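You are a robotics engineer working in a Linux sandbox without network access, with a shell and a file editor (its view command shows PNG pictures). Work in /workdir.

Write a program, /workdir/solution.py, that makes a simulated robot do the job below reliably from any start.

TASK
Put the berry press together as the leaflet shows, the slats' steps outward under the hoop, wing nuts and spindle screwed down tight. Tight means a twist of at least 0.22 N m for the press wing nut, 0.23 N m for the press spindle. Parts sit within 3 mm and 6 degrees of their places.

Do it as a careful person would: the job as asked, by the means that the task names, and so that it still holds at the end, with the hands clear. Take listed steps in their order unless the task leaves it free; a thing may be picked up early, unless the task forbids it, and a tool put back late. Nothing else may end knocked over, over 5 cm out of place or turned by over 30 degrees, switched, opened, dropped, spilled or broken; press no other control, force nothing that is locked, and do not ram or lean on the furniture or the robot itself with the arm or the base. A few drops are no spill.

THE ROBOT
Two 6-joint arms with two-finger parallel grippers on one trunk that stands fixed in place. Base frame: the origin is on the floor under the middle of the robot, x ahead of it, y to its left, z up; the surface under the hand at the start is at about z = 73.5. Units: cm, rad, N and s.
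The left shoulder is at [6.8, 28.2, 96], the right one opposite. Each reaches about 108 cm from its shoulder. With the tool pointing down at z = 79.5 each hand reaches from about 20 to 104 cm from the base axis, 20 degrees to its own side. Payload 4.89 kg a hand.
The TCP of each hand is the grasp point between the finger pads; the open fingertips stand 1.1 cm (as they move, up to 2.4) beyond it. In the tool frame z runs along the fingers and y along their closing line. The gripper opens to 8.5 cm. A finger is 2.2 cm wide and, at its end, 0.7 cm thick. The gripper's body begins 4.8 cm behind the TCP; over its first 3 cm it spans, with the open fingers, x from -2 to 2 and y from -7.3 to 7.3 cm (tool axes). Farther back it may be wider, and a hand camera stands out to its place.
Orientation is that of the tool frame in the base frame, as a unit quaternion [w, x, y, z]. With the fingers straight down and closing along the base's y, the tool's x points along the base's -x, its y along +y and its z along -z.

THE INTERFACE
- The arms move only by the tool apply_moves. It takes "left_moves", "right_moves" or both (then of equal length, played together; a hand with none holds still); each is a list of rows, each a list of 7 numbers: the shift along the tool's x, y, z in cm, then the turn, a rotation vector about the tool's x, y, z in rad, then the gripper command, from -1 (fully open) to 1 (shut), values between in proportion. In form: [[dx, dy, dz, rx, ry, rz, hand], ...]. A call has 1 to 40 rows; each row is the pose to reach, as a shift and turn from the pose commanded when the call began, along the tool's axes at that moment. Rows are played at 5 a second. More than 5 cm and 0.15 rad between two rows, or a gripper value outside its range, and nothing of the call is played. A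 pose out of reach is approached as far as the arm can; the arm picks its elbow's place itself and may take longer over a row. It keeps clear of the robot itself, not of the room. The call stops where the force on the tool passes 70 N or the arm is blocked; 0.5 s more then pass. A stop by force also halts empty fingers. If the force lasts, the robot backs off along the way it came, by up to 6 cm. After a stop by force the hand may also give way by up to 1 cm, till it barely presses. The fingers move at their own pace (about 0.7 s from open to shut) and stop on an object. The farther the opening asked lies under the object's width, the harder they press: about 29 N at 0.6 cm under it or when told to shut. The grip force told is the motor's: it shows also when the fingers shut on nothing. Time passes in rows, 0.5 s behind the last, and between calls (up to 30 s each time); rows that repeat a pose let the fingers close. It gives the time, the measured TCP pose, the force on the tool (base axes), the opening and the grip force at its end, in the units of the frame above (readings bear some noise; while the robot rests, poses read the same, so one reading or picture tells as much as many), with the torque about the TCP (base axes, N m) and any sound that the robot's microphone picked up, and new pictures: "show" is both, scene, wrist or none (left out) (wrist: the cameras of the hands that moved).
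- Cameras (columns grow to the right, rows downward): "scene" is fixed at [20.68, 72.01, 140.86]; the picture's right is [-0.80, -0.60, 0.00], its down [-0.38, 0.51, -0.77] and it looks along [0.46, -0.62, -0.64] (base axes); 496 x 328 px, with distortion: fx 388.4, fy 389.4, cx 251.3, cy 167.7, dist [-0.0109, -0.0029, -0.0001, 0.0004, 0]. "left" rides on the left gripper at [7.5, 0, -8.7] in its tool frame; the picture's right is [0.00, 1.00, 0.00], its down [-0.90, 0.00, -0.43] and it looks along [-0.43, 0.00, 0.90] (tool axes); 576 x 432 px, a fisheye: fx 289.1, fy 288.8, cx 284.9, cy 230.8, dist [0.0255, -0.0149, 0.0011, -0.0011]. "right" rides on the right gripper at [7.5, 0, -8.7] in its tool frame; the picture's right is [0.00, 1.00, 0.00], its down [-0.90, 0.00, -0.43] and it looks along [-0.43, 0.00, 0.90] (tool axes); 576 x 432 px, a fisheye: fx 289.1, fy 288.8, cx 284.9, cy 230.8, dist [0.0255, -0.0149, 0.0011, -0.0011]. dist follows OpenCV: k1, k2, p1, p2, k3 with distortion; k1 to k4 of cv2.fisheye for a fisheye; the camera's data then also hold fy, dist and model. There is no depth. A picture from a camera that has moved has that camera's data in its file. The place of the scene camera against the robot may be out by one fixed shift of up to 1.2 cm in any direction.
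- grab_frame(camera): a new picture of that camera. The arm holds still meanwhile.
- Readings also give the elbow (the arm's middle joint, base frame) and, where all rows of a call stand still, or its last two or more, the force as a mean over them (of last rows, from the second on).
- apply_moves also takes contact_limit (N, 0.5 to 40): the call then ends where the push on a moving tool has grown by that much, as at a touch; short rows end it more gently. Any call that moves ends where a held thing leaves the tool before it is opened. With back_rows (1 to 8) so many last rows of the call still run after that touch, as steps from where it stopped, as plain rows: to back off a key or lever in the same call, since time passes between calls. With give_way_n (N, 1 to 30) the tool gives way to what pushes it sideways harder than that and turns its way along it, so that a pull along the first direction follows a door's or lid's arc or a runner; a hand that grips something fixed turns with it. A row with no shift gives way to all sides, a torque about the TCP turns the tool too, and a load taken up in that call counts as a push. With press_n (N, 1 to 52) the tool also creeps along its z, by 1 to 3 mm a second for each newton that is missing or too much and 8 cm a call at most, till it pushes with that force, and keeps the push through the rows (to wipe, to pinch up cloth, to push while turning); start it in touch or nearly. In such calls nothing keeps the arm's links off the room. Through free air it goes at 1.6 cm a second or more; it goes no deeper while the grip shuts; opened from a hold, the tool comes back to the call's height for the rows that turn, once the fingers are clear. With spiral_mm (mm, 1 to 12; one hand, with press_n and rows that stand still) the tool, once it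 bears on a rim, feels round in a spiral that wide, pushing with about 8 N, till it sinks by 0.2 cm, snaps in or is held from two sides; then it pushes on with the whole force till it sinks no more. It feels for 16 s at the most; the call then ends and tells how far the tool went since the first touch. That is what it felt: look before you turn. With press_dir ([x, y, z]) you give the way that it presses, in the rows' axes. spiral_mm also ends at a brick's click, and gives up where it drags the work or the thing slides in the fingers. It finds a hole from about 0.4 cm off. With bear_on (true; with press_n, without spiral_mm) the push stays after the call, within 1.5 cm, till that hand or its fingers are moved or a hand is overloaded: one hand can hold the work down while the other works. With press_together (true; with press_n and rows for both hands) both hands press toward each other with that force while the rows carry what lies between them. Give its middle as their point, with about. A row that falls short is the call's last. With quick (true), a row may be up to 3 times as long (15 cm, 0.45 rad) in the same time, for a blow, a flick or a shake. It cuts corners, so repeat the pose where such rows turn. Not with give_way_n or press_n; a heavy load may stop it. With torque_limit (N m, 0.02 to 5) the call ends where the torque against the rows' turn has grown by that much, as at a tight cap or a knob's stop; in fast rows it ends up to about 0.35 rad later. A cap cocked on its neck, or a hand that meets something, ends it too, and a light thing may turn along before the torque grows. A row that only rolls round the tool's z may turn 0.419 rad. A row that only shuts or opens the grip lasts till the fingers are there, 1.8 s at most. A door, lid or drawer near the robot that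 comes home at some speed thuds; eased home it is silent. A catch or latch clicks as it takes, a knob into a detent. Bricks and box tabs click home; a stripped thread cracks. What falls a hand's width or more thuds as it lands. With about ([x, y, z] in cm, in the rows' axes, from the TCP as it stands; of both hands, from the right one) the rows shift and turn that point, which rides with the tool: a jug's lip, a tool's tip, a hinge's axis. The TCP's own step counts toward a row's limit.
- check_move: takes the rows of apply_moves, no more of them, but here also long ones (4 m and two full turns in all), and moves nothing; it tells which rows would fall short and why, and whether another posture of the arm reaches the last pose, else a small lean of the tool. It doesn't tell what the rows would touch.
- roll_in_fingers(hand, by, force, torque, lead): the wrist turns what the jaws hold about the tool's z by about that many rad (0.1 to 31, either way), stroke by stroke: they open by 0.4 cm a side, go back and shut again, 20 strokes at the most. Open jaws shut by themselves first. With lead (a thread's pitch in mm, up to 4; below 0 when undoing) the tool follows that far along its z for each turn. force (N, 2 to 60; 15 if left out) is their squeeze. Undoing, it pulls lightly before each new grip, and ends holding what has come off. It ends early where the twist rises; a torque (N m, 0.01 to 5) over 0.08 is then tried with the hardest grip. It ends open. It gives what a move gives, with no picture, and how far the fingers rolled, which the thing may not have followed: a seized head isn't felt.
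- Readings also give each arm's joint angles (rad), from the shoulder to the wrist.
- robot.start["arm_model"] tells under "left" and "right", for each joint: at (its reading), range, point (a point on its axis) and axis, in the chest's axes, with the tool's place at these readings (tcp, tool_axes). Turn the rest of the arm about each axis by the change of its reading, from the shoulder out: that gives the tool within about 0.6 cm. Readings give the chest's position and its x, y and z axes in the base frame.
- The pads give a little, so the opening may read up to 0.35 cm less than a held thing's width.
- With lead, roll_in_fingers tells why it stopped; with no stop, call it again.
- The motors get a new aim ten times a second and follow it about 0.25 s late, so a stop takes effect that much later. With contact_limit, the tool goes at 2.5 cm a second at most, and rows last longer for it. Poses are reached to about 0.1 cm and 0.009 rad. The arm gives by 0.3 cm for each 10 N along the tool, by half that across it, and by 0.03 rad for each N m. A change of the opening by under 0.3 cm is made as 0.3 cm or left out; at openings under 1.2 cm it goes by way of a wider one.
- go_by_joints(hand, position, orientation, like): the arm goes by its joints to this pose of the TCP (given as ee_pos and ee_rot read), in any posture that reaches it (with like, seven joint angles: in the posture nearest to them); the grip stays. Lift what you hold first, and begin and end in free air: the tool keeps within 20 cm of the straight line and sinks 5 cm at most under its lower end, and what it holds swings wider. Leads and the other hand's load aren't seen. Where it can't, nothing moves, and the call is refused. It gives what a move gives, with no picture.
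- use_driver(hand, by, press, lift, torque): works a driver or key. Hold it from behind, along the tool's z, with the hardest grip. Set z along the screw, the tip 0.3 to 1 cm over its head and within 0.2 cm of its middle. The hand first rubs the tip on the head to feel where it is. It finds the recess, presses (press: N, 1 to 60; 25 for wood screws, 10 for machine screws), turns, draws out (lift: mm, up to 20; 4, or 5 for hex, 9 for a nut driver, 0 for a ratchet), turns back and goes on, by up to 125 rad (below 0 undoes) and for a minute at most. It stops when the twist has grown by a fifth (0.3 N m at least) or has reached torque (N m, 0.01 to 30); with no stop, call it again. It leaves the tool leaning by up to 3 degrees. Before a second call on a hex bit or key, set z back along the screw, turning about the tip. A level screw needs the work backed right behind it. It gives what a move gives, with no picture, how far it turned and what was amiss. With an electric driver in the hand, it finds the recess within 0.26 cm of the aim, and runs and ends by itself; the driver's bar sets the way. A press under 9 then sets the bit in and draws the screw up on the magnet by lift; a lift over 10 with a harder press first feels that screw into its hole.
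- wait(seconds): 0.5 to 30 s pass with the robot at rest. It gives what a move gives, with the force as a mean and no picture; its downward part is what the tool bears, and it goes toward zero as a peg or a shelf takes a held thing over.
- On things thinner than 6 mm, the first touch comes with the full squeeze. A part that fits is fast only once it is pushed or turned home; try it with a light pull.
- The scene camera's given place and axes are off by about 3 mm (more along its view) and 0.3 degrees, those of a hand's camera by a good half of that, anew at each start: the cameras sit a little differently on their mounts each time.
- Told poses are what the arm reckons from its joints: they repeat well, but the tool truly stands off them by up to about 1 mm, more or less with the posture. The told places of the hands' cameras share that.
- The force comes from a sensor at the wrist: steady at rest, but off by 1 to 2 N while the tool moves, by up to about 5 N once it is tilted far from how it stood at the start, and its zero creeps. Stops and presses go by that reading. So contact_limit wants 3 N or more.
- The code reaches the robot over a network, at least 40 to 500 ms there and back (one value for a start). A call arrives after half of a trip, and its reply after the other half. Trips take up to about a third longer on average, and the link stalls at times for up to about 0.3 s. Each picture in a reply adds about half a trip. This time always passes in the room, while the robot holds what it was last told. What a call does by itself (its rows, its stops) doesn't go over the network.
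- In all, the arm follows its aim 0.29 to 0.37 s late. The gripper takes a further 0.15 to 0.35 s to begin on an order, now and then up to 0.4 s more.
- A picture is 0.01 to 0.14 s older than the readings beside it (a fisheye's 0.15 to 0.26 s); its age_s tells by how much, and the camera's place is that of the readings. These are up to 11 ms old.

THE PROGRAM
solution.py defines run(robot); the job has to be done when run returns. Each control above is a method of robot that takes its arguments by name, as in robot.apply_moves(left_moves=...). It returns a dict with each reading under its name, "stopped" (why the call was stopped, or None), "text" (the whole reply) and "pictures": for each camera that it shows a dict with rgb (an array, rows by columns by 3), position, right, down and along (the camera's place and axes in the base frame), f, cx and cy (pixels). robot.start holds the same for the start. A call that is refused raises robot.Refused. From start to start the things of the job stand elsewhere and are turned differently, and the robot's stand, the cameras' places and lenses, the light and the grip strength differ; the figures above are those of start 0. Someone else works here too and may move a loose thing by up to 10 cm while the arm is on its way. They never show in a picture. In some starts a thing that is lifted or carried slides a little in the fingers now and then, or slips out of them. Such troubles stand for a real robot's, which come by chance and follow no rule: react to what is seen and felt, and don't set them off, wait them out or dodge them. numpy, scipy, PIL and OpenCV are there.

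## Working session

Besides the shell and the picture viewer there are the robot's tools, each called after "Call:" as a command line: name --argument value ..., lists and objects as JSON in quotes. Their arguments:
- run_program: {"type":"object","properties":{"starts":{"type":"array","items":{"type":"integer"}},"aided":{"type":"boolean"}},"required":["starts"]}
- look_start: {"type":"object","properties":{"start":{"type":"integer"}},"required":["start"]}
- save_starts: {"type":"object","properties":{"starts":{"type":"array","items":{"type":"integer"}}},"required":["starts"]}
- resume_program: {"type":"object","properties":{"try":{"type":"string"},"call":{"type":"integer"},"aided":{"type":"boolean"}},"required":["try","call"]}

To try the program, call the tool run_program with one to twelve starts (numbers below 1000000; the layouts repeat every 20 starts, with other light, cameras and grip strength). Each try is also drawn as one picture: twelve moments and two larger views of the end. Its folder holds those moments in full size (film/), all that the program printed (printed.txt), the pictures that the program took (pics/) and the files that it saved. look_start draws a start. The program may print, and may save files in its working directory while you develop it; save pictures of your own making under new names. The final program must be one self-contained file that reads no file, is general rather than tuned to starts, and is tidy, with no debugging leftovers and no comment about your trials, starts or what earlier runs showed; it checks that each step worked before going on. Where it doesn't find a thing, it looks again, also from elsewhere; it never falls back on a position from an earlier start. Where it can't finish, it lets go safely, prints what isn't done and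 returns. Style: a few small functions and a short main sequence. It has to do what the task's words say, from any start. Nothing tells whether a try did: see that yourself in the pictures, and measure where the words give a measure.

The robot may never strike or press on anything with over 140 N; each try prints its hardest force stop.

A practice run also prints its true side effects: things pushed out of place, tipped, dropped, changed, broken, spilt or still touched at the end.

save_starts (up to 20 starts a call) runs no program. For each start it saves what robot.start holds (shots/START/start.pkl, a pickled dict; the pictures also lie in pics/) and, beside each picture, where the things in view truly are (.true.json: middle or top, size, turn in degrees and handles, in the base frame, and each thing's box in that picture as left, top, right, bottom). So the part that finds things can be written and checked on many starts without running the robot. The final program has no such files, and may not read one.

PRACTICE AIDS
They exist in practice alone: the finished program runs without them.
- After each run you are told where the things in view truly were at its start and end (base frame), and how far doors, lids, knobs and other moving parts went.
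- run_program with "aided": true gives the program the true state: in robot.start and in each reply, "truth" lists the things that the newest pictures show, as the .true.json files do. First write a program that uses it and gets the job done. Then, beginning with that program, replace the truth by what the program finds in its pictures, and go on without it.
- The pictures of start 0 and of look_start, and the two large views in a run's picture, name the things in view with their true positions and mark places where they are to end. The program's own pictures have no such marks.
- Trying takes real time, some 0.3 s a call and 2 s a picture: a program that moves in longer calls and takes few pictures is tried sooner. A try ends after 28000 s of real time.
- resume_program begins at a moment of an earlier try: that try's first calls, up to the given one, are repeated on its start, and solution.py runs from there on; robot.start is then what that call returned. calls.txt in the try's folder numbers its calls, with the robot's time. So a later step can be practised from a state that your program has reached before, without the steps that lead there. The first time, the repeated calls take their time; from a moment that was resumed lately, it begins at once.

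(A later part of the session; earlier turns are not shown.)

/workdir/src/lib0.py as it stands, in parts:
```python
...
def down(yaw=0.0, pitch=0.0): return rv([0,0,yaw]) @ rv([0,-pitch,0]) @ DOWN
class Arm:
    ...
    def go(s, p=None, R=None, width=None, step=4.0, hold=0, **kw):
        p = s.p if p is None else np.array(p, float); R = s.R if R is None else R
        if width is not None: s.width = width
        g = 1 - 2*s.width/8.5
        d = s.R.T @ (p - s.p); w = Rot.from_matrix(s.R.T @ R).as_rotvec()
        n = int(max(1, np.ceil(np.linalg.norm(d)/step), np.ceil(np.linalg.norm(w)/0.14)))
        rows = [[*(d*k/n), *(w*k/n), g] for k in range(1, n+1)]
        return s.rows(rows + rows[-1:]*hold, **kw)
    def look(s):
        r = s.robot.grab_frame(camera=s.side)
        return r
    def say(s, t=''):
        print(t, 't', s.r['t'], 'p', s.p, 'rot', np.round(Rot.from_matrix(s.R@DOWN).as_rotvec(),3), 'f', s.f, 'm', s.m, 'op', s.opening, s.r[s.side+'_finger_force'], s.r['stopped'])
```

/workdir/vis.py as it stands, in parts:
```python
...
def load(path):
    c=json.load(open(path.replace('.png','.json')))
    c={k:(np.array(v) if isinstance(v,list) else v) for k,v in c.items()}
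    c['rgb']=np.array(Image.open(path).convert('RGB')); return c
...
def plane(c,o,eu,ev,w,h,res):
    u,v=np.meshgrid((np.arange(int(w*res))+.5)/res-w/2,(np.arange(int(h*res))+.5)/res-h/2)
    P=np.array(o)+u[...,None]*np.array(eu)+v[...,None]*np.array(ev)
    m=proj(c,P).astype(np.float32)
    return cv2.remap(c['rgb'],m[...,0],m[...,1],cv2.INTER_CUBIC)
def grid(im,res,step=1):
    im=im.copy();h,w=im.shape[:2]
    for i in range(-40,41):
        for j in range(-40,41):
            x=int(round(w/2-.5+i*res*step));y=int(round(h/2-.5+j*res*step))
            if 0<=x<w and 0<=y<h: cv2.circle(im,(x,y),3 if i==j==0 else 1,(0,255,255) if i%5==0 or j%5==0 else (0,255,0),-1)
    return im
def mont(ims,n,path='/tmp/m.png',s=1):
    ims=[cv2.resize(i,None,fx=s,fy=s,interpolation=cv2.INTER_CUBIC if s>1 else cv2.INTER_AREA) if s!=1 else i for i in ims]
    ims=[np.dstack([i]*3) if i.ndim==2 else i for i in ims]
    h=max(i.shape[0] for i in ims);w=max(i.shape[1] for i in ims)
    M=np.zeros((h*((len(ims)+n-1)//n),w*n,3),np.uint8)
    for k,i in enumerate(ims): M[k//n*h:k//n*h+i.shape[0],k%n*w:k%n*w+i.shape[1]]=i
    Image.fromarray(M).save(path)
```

View /tmp/m.png

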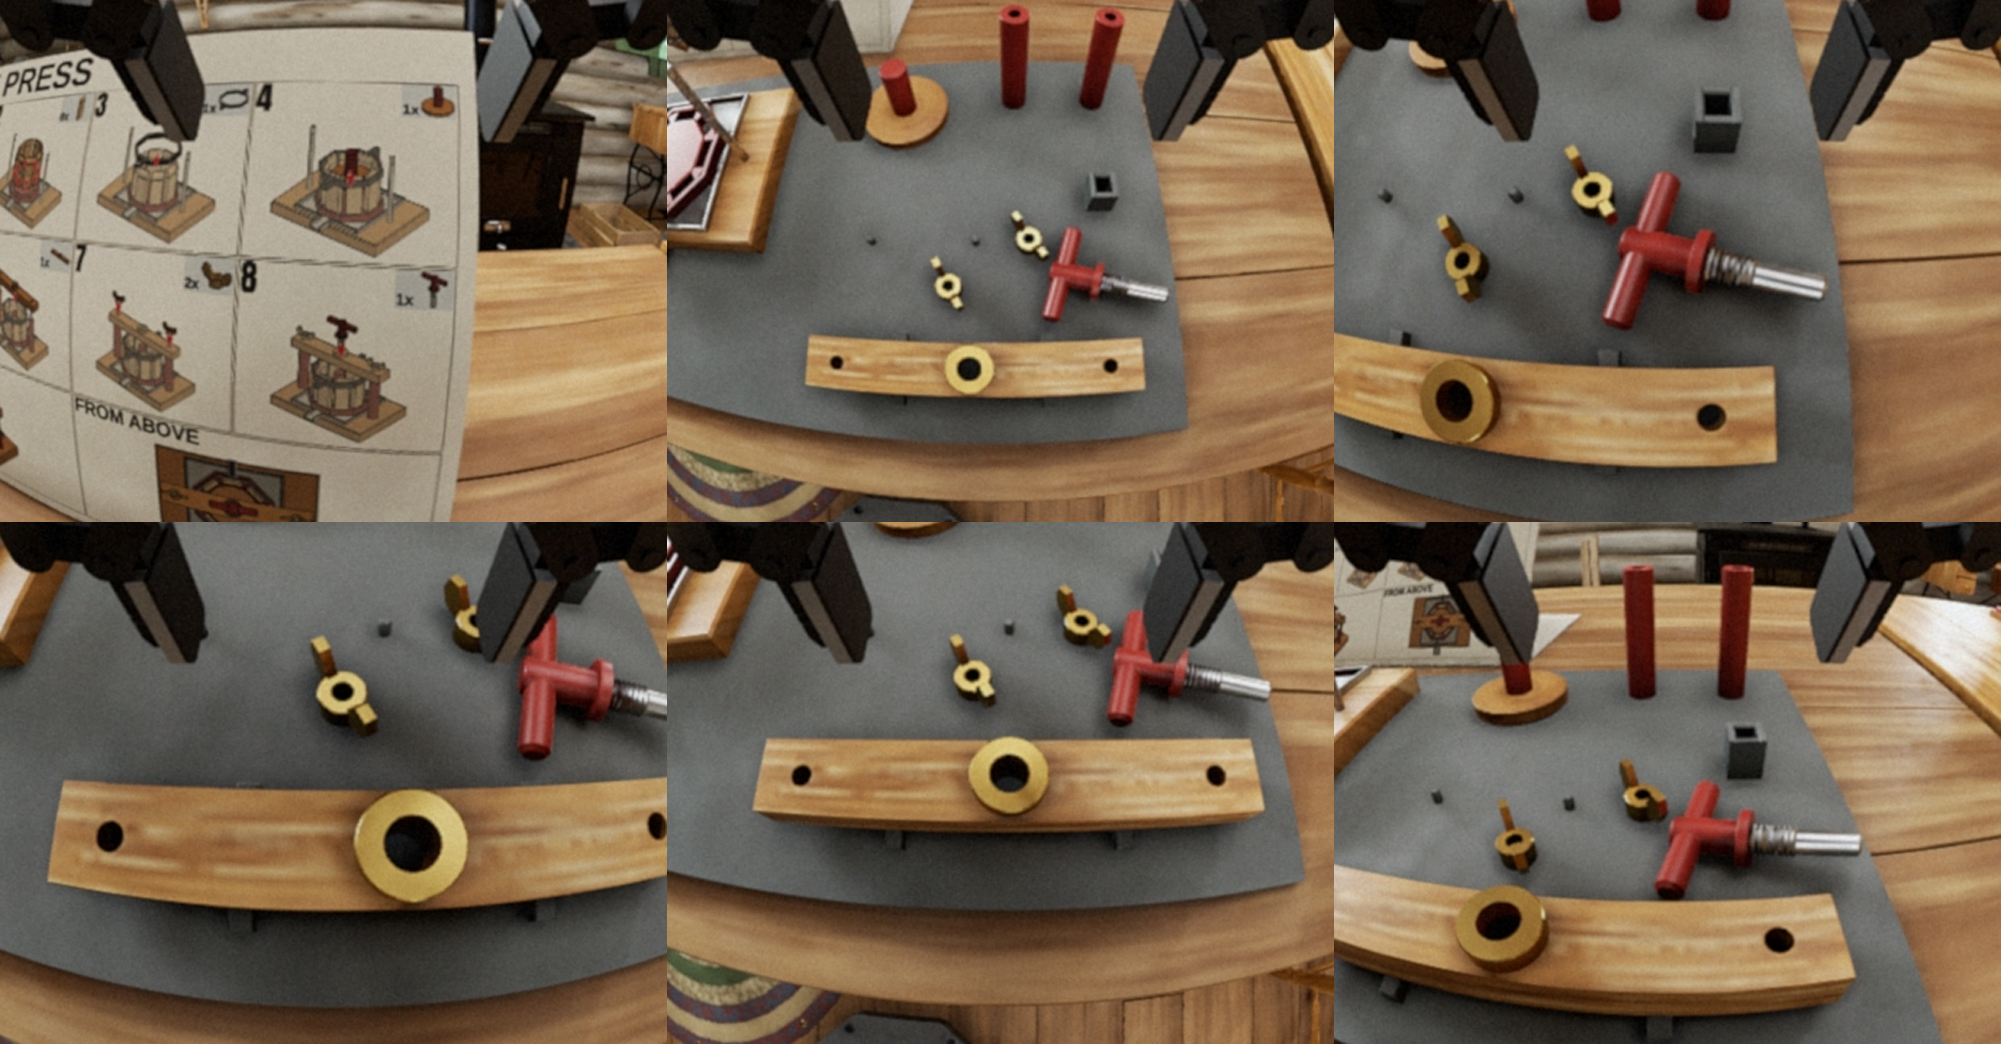

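View /tmp/m2.png

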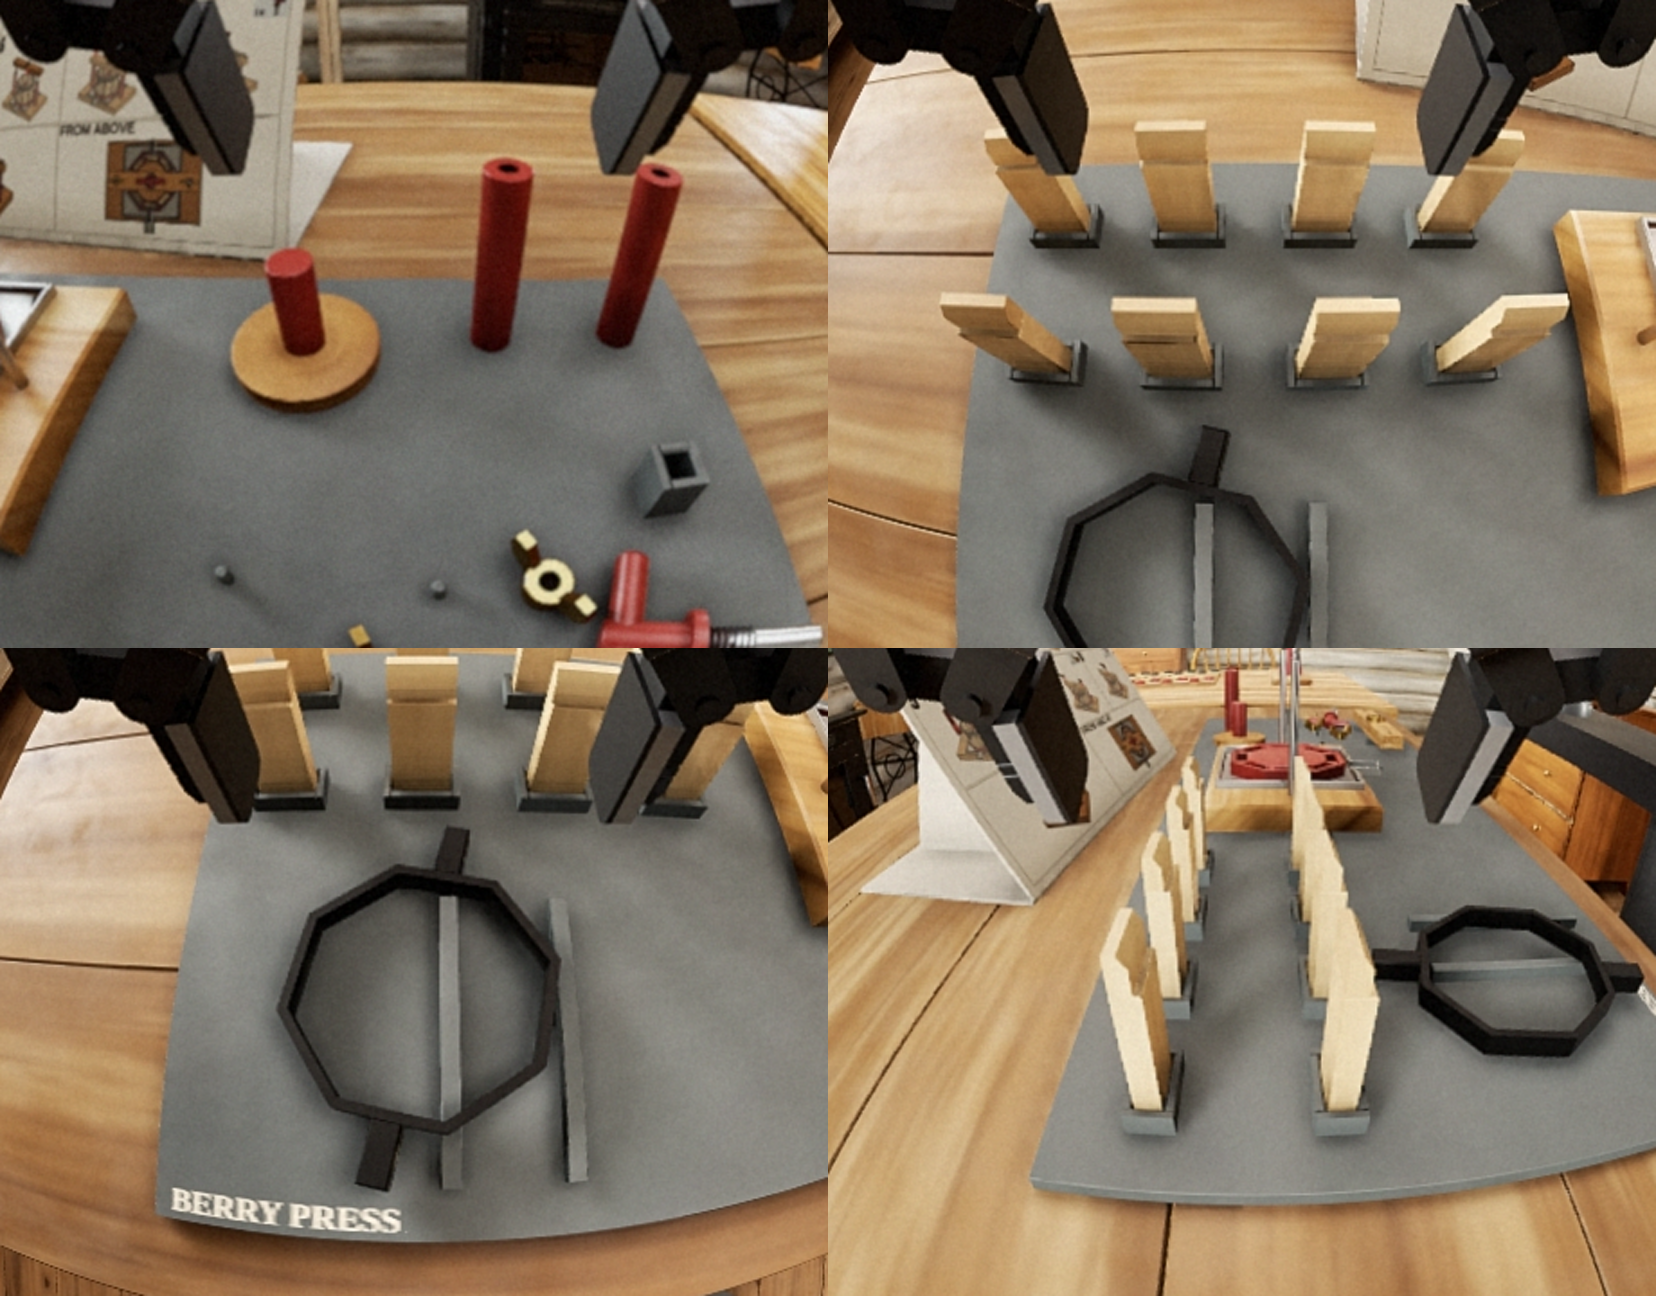

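```bash
cd /workdir; python3 -c "
from vis import *
L=lambda n:load(f'runs/002_start0/pics/{n}.png')
a=grid(plane(L('042_left'),[71,47.4,79],[-1,0,0],[0,0,-1],12,11,60),60)
b=cv2.resize(L('018_right')['rgb'][30:300,130:440][::-1,::-1],None,fx=2.45,fy=2.45,interpolation=cv2.INTER_CUBIC)
c=cv2.resize(L('042_left')['rgb'][250:400,180:330][::-1,::-1],None,fx=4.4,fy=4.4,interpolation=cv2.INTER_CUBIC)
d=grid(plane(L('023_right'),[57,-31,75.3],[0,-1,0],[-1,0,0],12,11,60),60)
mont([a,b,c,d],2)
"
```

```text
(no output)
```

View /tmp/m.png

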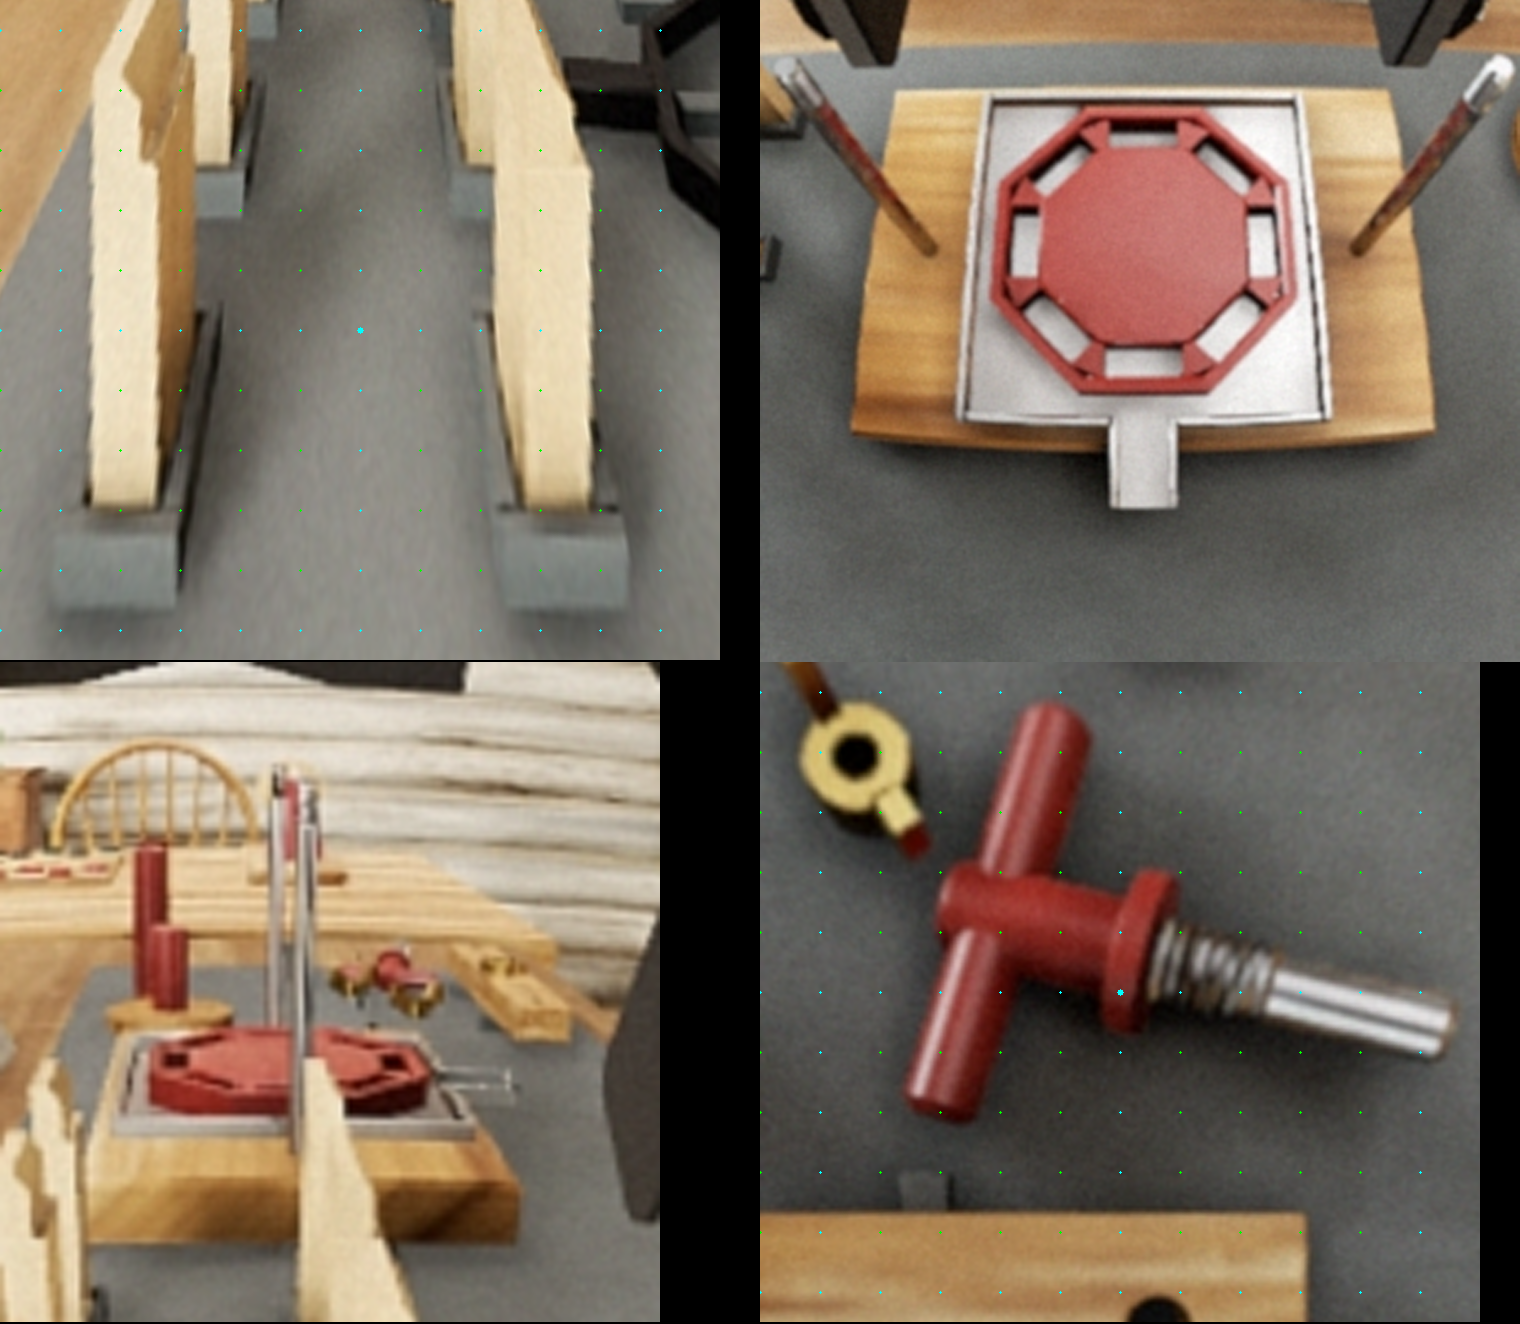

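```bash
cd /workdir; python3 -c "
from vis import *
import pickle
from scipy.spatial.transform import Rotation as Rot
np.set_printoptions(precision=3,suppress=True,linewidth=200)
for i in range(0,20,3):
    d=pickle.load(open(f'shots/{i}/start.pkl','rb'))
    for s in ['left','right']:
        q=d[s+'_ee_rot'];R=Rot.from_quat([*q[1:],q[0]]).as_matrix();c=d['pictures'][s]
        print(i,s,R.T@(c['position']-d[s+'_ee_pos']),R.T@c['along'],R.T@c['right'],c['f'],c['cx'],c['cy'],c['rgb'].shape,c['age_s'])
"
cat > /tmp/main.py <<'E'
def run(robot):
    L, R = Arm(robot,'left'), Arm(robot,'right')
    def view(a, c, yaw, h, back=2.0, pitch=0.0):
        Rm = down(yaw, pitch)
        a.go(np.array(c) - Rm[:,2]*h - Rm[:,0]*back, Rm, hold=2); a.look()
    R.go([55,-35,105])
    C=[67.5,6.5,78]
    L.go([60,20,103])
    for yaw,h in ((0,19),(-1.57,19),(-2.9,19),(-0.8,28),(1.3,19)):
        view(L,C,yaw,h)
    view(L,C,0,19)
    view(L,C,0,10,back=0); 
    L.go([58,6.5,88]); 
    L.go([57,6.5,83],down(0,0.9),hold=2); L.look()
    L.go([52,15,90],down(0,0))
    for i in range(4):
        L.go([51,15,82],down(0,0)); L.say('corr')
    for w in (8.5,6,4,2.8,1.2,0):
        L.go([51,15,78.3],width=w,hold=4); L.look() if w in (2.8,1.2,0) else None
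        r=L.go([51,15,75],step=0.15,contact_limit=4); L.say('touch %s'%w)
        if w==0: print(r['text'])
        L.go(L.p+[0,0,1]); L.say('up1')
    L.go([55,0,100],down(1.571,0),width=1.2,hold=2); L.say('model')
    R.go([55,-25,105],down(1.571,0))
    R.go([55,-12,104],down(1.571,1.3),hold=2); R.say(); R.look()
    L.go(width=3,hold=4); R.look(); L.say()
    L.go(width=8.5,hold=4); R.look(); L.say()
    L.go([55,0,100],down(0,0),width=1.2,hold=2); L.say('model'); R.look()
    R.go([55,-35,105],down(0,0))
    L.go([60,36,100],width=8.5)
    for yaw in (0,-1.57,1.57): view(L,[56.7,39.2,76],yaw,13)
    for yaw in (1.57,0,-1.57): view(L,[67.5,39.2,82],yaw,5,back=0)
    L.go([60,36,100])
    for yaw in (0,-1.57,1.57): view(R,[57.4,-20.7,75],yaw,7)
    for yaw in (1.57,0,-1.57): view(R,[57,-31,75],yaw,7)
    for yaw in (0,): view(R,[51.5,-22.5,77],yaw,12)
    R.go([58,-8,86],down(-1.0,0.0))
    R.go([57,-19,79],down(-1.0,0.7),hold=2); R.look()
    R.go([55,-20,100],down(0,0))
E
cat src/lib0.py /tmp/main.py > solution.py
```

```text
0 left [ 7.432  0.022 -8.785] [-0.43  -0.     0.903] [-0.001  1.    -0.   ] 289.1 284.9 230.8 (432, 576, 3) 0.179
0 right [ 7.502 -0.168 -8.665] [-0.43  -0.001  0.903] [-0.     1.     0.001] 289.1 284.9 230.8 (432, 576, 3) 0.206
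3 left [ 7.43   0.035 -8.79 ] [-0.429 -0.001  0.903] [0.001 1.    0.002] 289.1 284.9 230.8 (432, 576, 3) 0.234
3 right [ 7.55 -0.16 -8.65] [-0.428 -0.001  0.903] [-0.     1.     0.001] 289.1 284.9 230.8 (432, 576, 3) 0.231
6 left [ 7.44   0.025 -8.78 ] [-0.43   0.     0.903] [0.001 1.    0.   ] 289.1 284.9 230.8 (432, 576, 3) 0.238
6 right [ 7.552 -0.158 -8.665] [-0.43  -0.001  0.903] [0.001 1.    0.001] 289.1 284.9 230.8 (432, 576, 3) 0.214
9 left [ 7.47   0.025 -8.76 ] [-0.431 -0.001  0.902] [-0.     1.     0.001] 289.1 284.9 230.8 (432, 576, 3) 0.163
9 right [ 7.523 -0.155 -8.665] [-0.43  -0.     0.903] [-0.002  1.    -0.001] 289.1 284.9 230.8 (432, 576, 3) 0.212
12 left [ 7.47   0.015 -8.8  ] [-0.431 -0.002  0.902] [-0.002  1.     0.001] 289.1 284.9 230.8 (432, 576, 3) 0.173
12 right [ 7.52  -0.167 -8.65 ] [-0.43  -0.     0.903] [-0.001  1.    -0.   ] 289.1 284.9 230.8 (432, 576, 3) 0.222
15 left [ 7.476  0.02  -8.8  ] [-0.43   0.001  0.903] [ 0.     1.    -0.001] 289.1 284.9 230.8 (432, 576, 3) 0.23
15 right [ 7.56  -0.165 -8.65 ] [-0.43   0.     0.903] [-0.001  1.    -0.001] 289.1 284.9 230.8 (432, 576, 3) 0.185
18 left [ 7.45   0.025 -8.83 ] [-0.43  -0.     0.903] [0.001 1.    0.001] 289.1 284.9 230.8 (432, 576, 3) 0.2
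18 right [ 7.54 -0.15 -8.65] [-0.429 -0.001  0.903] [-0.001  1.     0.001] 289.1 284.9 230.8 (432, 576, 3) 0.203
```

Call:
run_program --starts '[0]'

```text
start 0: the program ran to its end; ended at 146 s after 88 calls; force stops 0; side effects: none; picture: runs/003_start0/film.png
truly, at the start (base frame, cm): berry press base middle [66.4, 6.5, 82.5], turned -90.0 degrees; basket slat middle [67.5, 46.0, 78.6], turned 180.0 degrees; basket slat middle [67.5, 39.2, 78.6], turned 180.0 degrees; basket slat middle [67.5, 32.4, 78.6], turned 180.0 degrees; basket slat middle [67.5, 25.6, 78.6], turned 180.0 degrees; basket slat middle [75.0, 46.0, 78.6], turned 180.0 degrees; basket slat middle [75.0, 39.2, 78.6], turned 180.0 degrees; basket slat middle [75.0, 32.4, 78.6], turned 180.0 degrees; basket slat middle [75.0, 25.6, 78.6], turned 180.0 degrees; basket hoop middle [56.7, 39.2, 75.5], turned 78.0 degrees; pressing plunger middle [73.0, -16.0, 77.5], turned -90.0 degrees; press pillar middle [74.5, -25.5, 79.4], turned -90.0 degrees; press pillar middle [74.5, -32.5, 79.4], turned -90.0 degrees; press beam middle [51.5, -22.5, 76.6], turned -90.0 degrees; press wing nut middle [60.9, -26.4, 75.4], turned 33.0 degrees; press wing nut middle [57.4, -20.7, 75.4], turned -151.0 degrees
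truly, at the end (base frame, cm): berry press base middle [66.4, 6.5, 82.5], turned -90.0 degrees; basket slat middle [67.5, 46.0, 78.6], turned 180.0 degrees; basket slat middle [67.5, 39.2, 78.6], turned 180.0 degrees; basket slat middle [67.5, 32.4, 78.6], turned 180.0 degrees; basket slat middle [67.5, 25.6, 78.6], turned 180.0 degrees; basket slat middle [75.0, 46.0, 78.6], turned 180.0 degrees; basket slat middle [75.0, 39.2, 78.6], turned 180.0 degrees; basket slat middle [75.0, 32.4, 78.6], turned 180.0 degrees; basket slat middle [75.0, 25.6, 78.6], turned 180.0 degrees; basket hoop middle [56.8, 39.2, 75.5], turned 78.0 degrees; pressing plunger middle [73.0, -16.0, 77.5], turned -90.0 degrees; press pillar middle [74.5, -25.5, 79.4], turned -90.0 degrees; press pillar middle [74.5, -32.5, 79.4], turned -90.0 degrees; press beam middle [51.5, -22.5, 76.6], turned -90.0 degrees; press wing nut middle [60.9, -26.4, 75.4], turned 33.0 degrees; press wing nut middle [57.4, -20.7, 75.4], turned -151.0 degrees
 the row's line, as far along as the tool got
up1 t 60.3 p [51.   15.02 77.8 ] rot [ 0.004  0.004 -0.006] f [ 0.4  0.3 -0.5] m [-0.05  0.08  0.01] op 2.83 0.0 None
touch 1.2 t 65.0 p [50.99 14.95 76.89] rot [ 0.004  0.004 -0.006] f [ 0.5 -0.1  0.8] m [-0.01  0.04  0.03] op 1.23 0.0 stopped in row 12 (left hand): the force on the tool changed by as much as was asked; the commanded pose now lies on the row's line, as far along as the tool got
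up1 t 65.9 p [50.99 14.96 77.9 ] rot [ 0.004  0.002 -0.006] f [ 0.4  0.1 -0.8] m [-0.03  0.07  0.  ] op 1.23 0.0 None
touch 0 t 70.7 p [51.04 14.99 76.83] rot [ 0.004  0.002 -0.006] f [0.3 0.6 0.1] m [-0.11  0.03  0.03] op 0.0 20.7 stopped in row 13 (left hand): the force on the tool changed by as much as was asked; the commanded pose now lies on the row's line, as far along as the tool got
t: 70.7
left_ee_pos: [51.04, 14.99, 76.83]
left_ee_rot: [-0.001, 0.003, 1.0, 0.002]
left_contact_force: [0.3, 0.6, 0.1]
left_moment: [-0.11, 0.03, 0.03]
left_opening: 0.0
left_finger_force: 20.7
left_joint angles: [0.283, 0.473, 0.0, 2.087, 2.557, 1.573, 0.278]
left_elbow: [24.4, 35.89, 133.8]
right_ee_pos: [55.04, -34.97, 105.03]
right_ee_rot: [0.001, 0.001, 1.0, 0.001]
right_contact_force: [0.1, -0.2, 0.3]
right_moment: [0.02, 0.01, 0.0]
right_opening: 8.51
right_finger_force: 0.2
right_joint angles: [-0.133, -0.01, 0.0, 1.82, 1.81, 1.569, -0.131]
right_elbow: [5.7, -41.19, 138.5]
left joints allow a turn about the tool's z of: [3.316, -2.618]
chest position: [0.0, 0.01, 95.99]
chest axes: [[1.0, 0.0, 0.0], [0.0, 1.0, 0.0], [0.0, 0.0, 1.0]]
stopped in row 13 (left hand): the force on the tool changed by as much as was asked; the commanded pose now lies on the row's line, as far along as the tool got
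up1 t 71.5 p [51.04 14.99 77.8 ] rot [ 0.004  0.002 -0.006] f [ 0.4  0.3 -0.7] m [-0.02  0.07  0.01] op 0.0 21.4 None
model t 75.0 p [ 5.5000e+01 -1.0000e-02  1.0001e+02] rot [ 0.004 -0.004  1.576] f [ 0.5  0.2 -0.8] m [-0.04  0.08  0.01] op 1.2 0.0 None
 t 81.1 p [ 54.94 -12.06 104.06] rot [ 1.01  -1.006  1.328] f [ 0.   1.1 -1.3] m [ 0.14 -0.03 -0.03] op 8.51 0.1 None
 t 83.3 p [ 55.     0.   100.01] rot [ 0.004 -0.004  1.574] f [ 0.4  0.5 -0.7] m [-0.09  0.06  0.01] op 3.0 0.0 None
 t 85.6 p [ 55.     0.   100.02] rot [ 0.004 -0.004  1.574] f [ 0.5  0.8 -0.5] m [-0.12  0.09  0.01] op 8.51 0.1 None
model t 89.2 p [ 5.5010e+01 -1.0000e-02  1.0001e+02] rot [-0.002 -0.002  0.   ] f [ 0.4  0.8 -0.1] m [-0.13  0.07  0.02] op 1.23 0.1 None
```

```bash
cd /workdir; grep -E "^(corr|touch)" runs/003_start0/printed.txt | cut -c1-130; ls runs/003_start0/pics/*.png | xargs -n1 basename | tr '\n' ' '; python3 -c "
from vis import *
import glob
F=sorted(glob.glob('runs/003_start0/pics/*.png'))[3:]
P=[load(f) for f in F]
print(len(P))
ims=[grid(plane(P[i],[55,0,105],[1,0,0],[0,0,-1],22,18,28),28) for i in (11,12,13,14)]
ims+=[P[7]['rgb'][::-1,::-1],P[9]['rgb'][::-1,::-1]]
mont(ims,3)
"
```

```text
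corr t 32.9 p [51.   14.96 82.02] rot [0.004 0.004 0.004] f [-0.2  0.1  0.2] m [-0.02  0.    0.  ] op 8.51 0.1 None
corr t 33.8 p [50.94 15.03 82.02] rot [-0.004  0.    -0.006] f [ 0.5 -0.2  0.1] m [0.01 0.08 0.01] op 8.51 0.0 None
corr t 34.6 p [51.07 15.03 81.95] rot [-0.004  0.     0.004] f [-0.5  0.2 -0.5] m [-0.04 -0.07  0.01] op 8.51 0.1 None
corr t 35.5 p [51.   14.93 82.04] rot [0.004 0.006 0.004] f [-0.1  0.2 -0.6] m [-0.05  0.01  0.01] op 8.51 0.0 None
touch 8.5 t 42.0 p [51.03 15.03 75.55] rot [0.004 0.006 0.004] f [-0.3  0.   0.8] m [-0.01 -0.04  0.03] op 8.51 0.1 stopped in row
touch 6 t 48.1 p [51.   15.   76.37] rot [ 0.006 -0.002 -0.004] f [-0.2  0.4  0.8] m [-0.02  0.01  0.01] op 6.05 0.2 stopped in ro
touch 4 t 53.8 p [50.98 15.04 76.71] rot [ 0.004  0.004 -0.006] f [0.5 0.4 0.2] m [-0.08  0.06  0.01] op 4.03 0.0 stopped in row 1
touch 2.8 t 59.5 p [51.02 15.03 76.82] rot [ 0.004  0.004 -0.006] f [-0.1  0.2 -0.2] m [-0.02 -0.03  0.  ] op 2.83 0.0 stopped in 
touch 1.2 t 65.0 p [50.99 14.95 76.89] rot [ 0.004  0.004 -0.006] f [ 0.5 -0.1  0.8] m [-0.01  0.04  0.03] op 1.23 0.0 stopped in 
touch 0 t 70.7 p [51.04 14.99 76.83] rot [ 0.004  0.002 -0.006] f [0.3 0.6 0.1] m [-0.11  0.03  0.03] op 0.0 20.7 stopped in row 1
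000_left.png 000_right.png 000_scene.png 005_left.png 007_left.png 010_left.png 012_left.png 015_left.png 017_left.png 019_left.png 023_left.png 043_left.png 048_left.png 053_left.png 061_right.png 064_right.png 066_right.png 069_right.png 074_left.png 077_left.png 080_left.png 082_left.png 084_left.png 087_left.png 090_right.png 093_right.png 095_right.png 097_right.png 100_right.png 102_right.png 105_right.png 108_right.png 29
```

View /tmp/m.png

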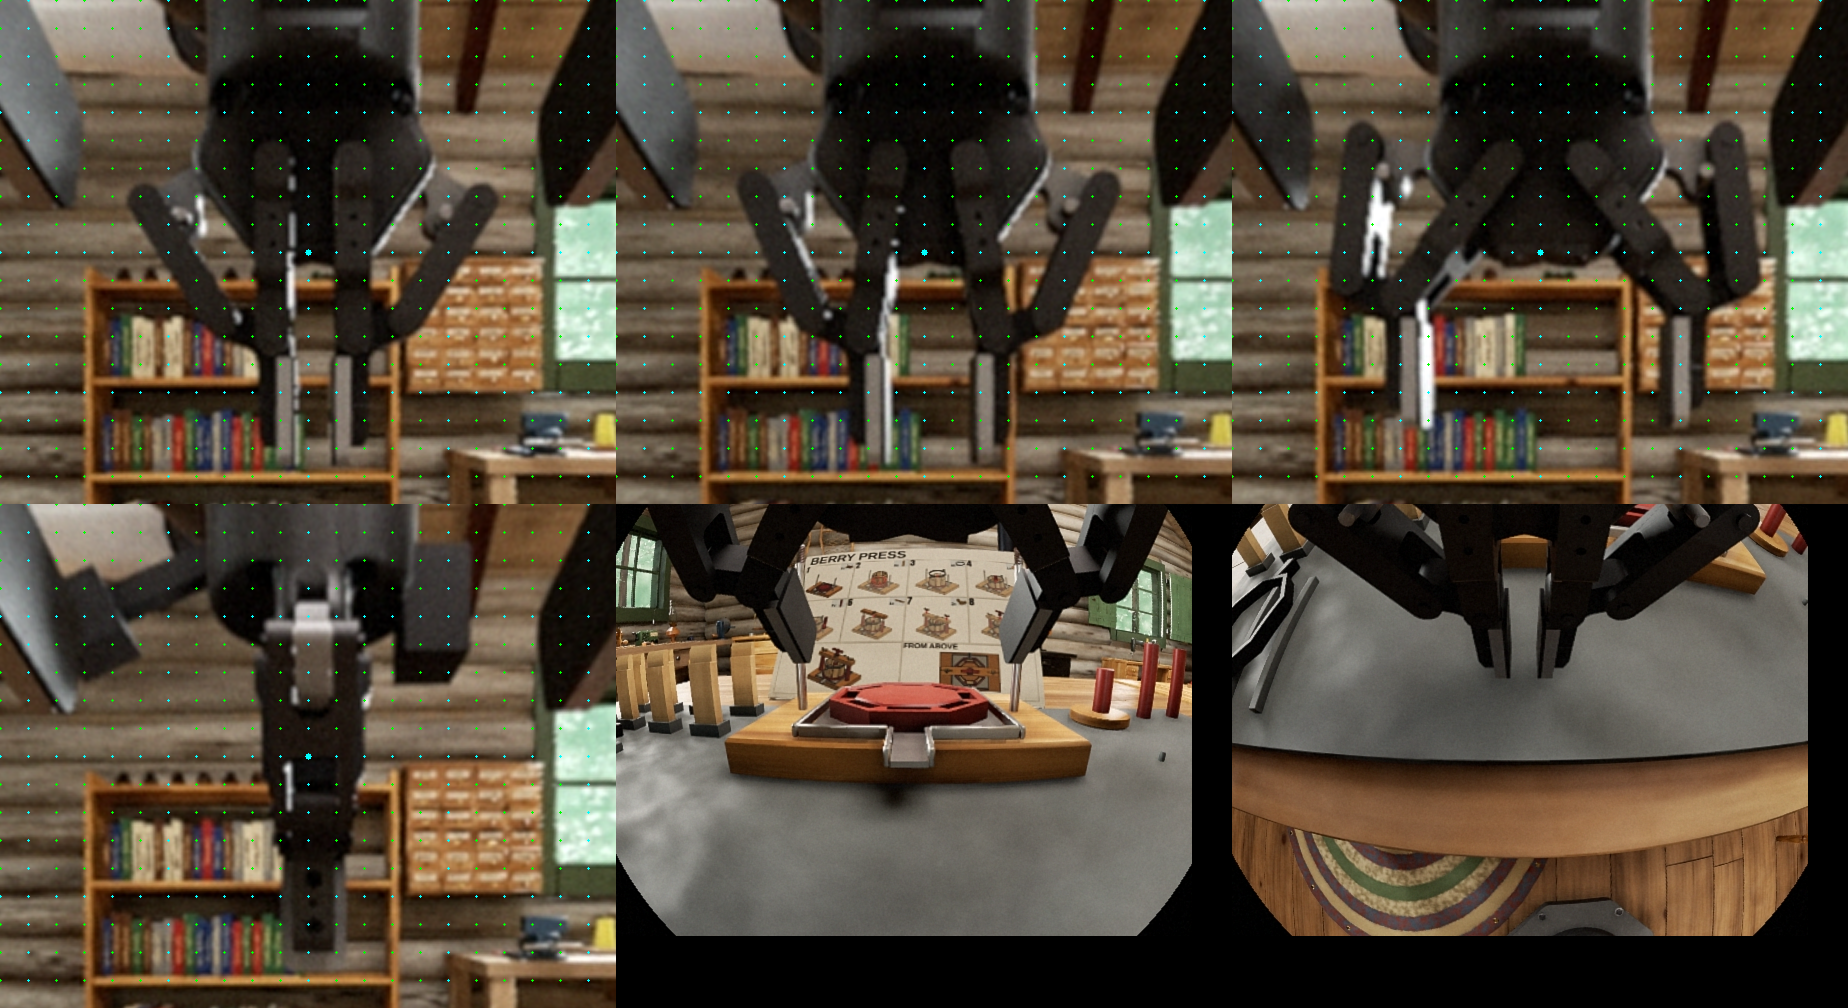

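```bash
cd /workdir; python3 -c "
from vis import *
import glob
F=sorted(glob.glob('runs/003_start0/pics/*.png'))[3:]
P=[load(f) for f in F]
a=grid(plane(P[6],[67.5,6.5,78.0],[0,-1,0],[-1,0,0],15,15,55),55)
b=grid(plane(P[2],[67.5,6.5,78.0],[0,-1,0],[-1,0,0],15,15,55),55)
c=grid(plane(P[7],[61.9,6.5,77.0],[0,-1,0],[0,0,-1],15,7,55),55)
d=grid(plane(P[1],[67.5,-2,87.0],[-1,0,0],[0,0,-1],15,9,55),55)[:385]
mont([np.vstack([a,c]),np.vstack([b,d])],2)
print([P[i]['position'] for i in (6,2,7,1)])
"
```

```text
[array([60.02,  6.54, 96.75]), array([ 72.74,   7.69, 105.85]), array([45.49,  6.56, 82.75]), array([ 67.53,  12.  , 105.77])]
```

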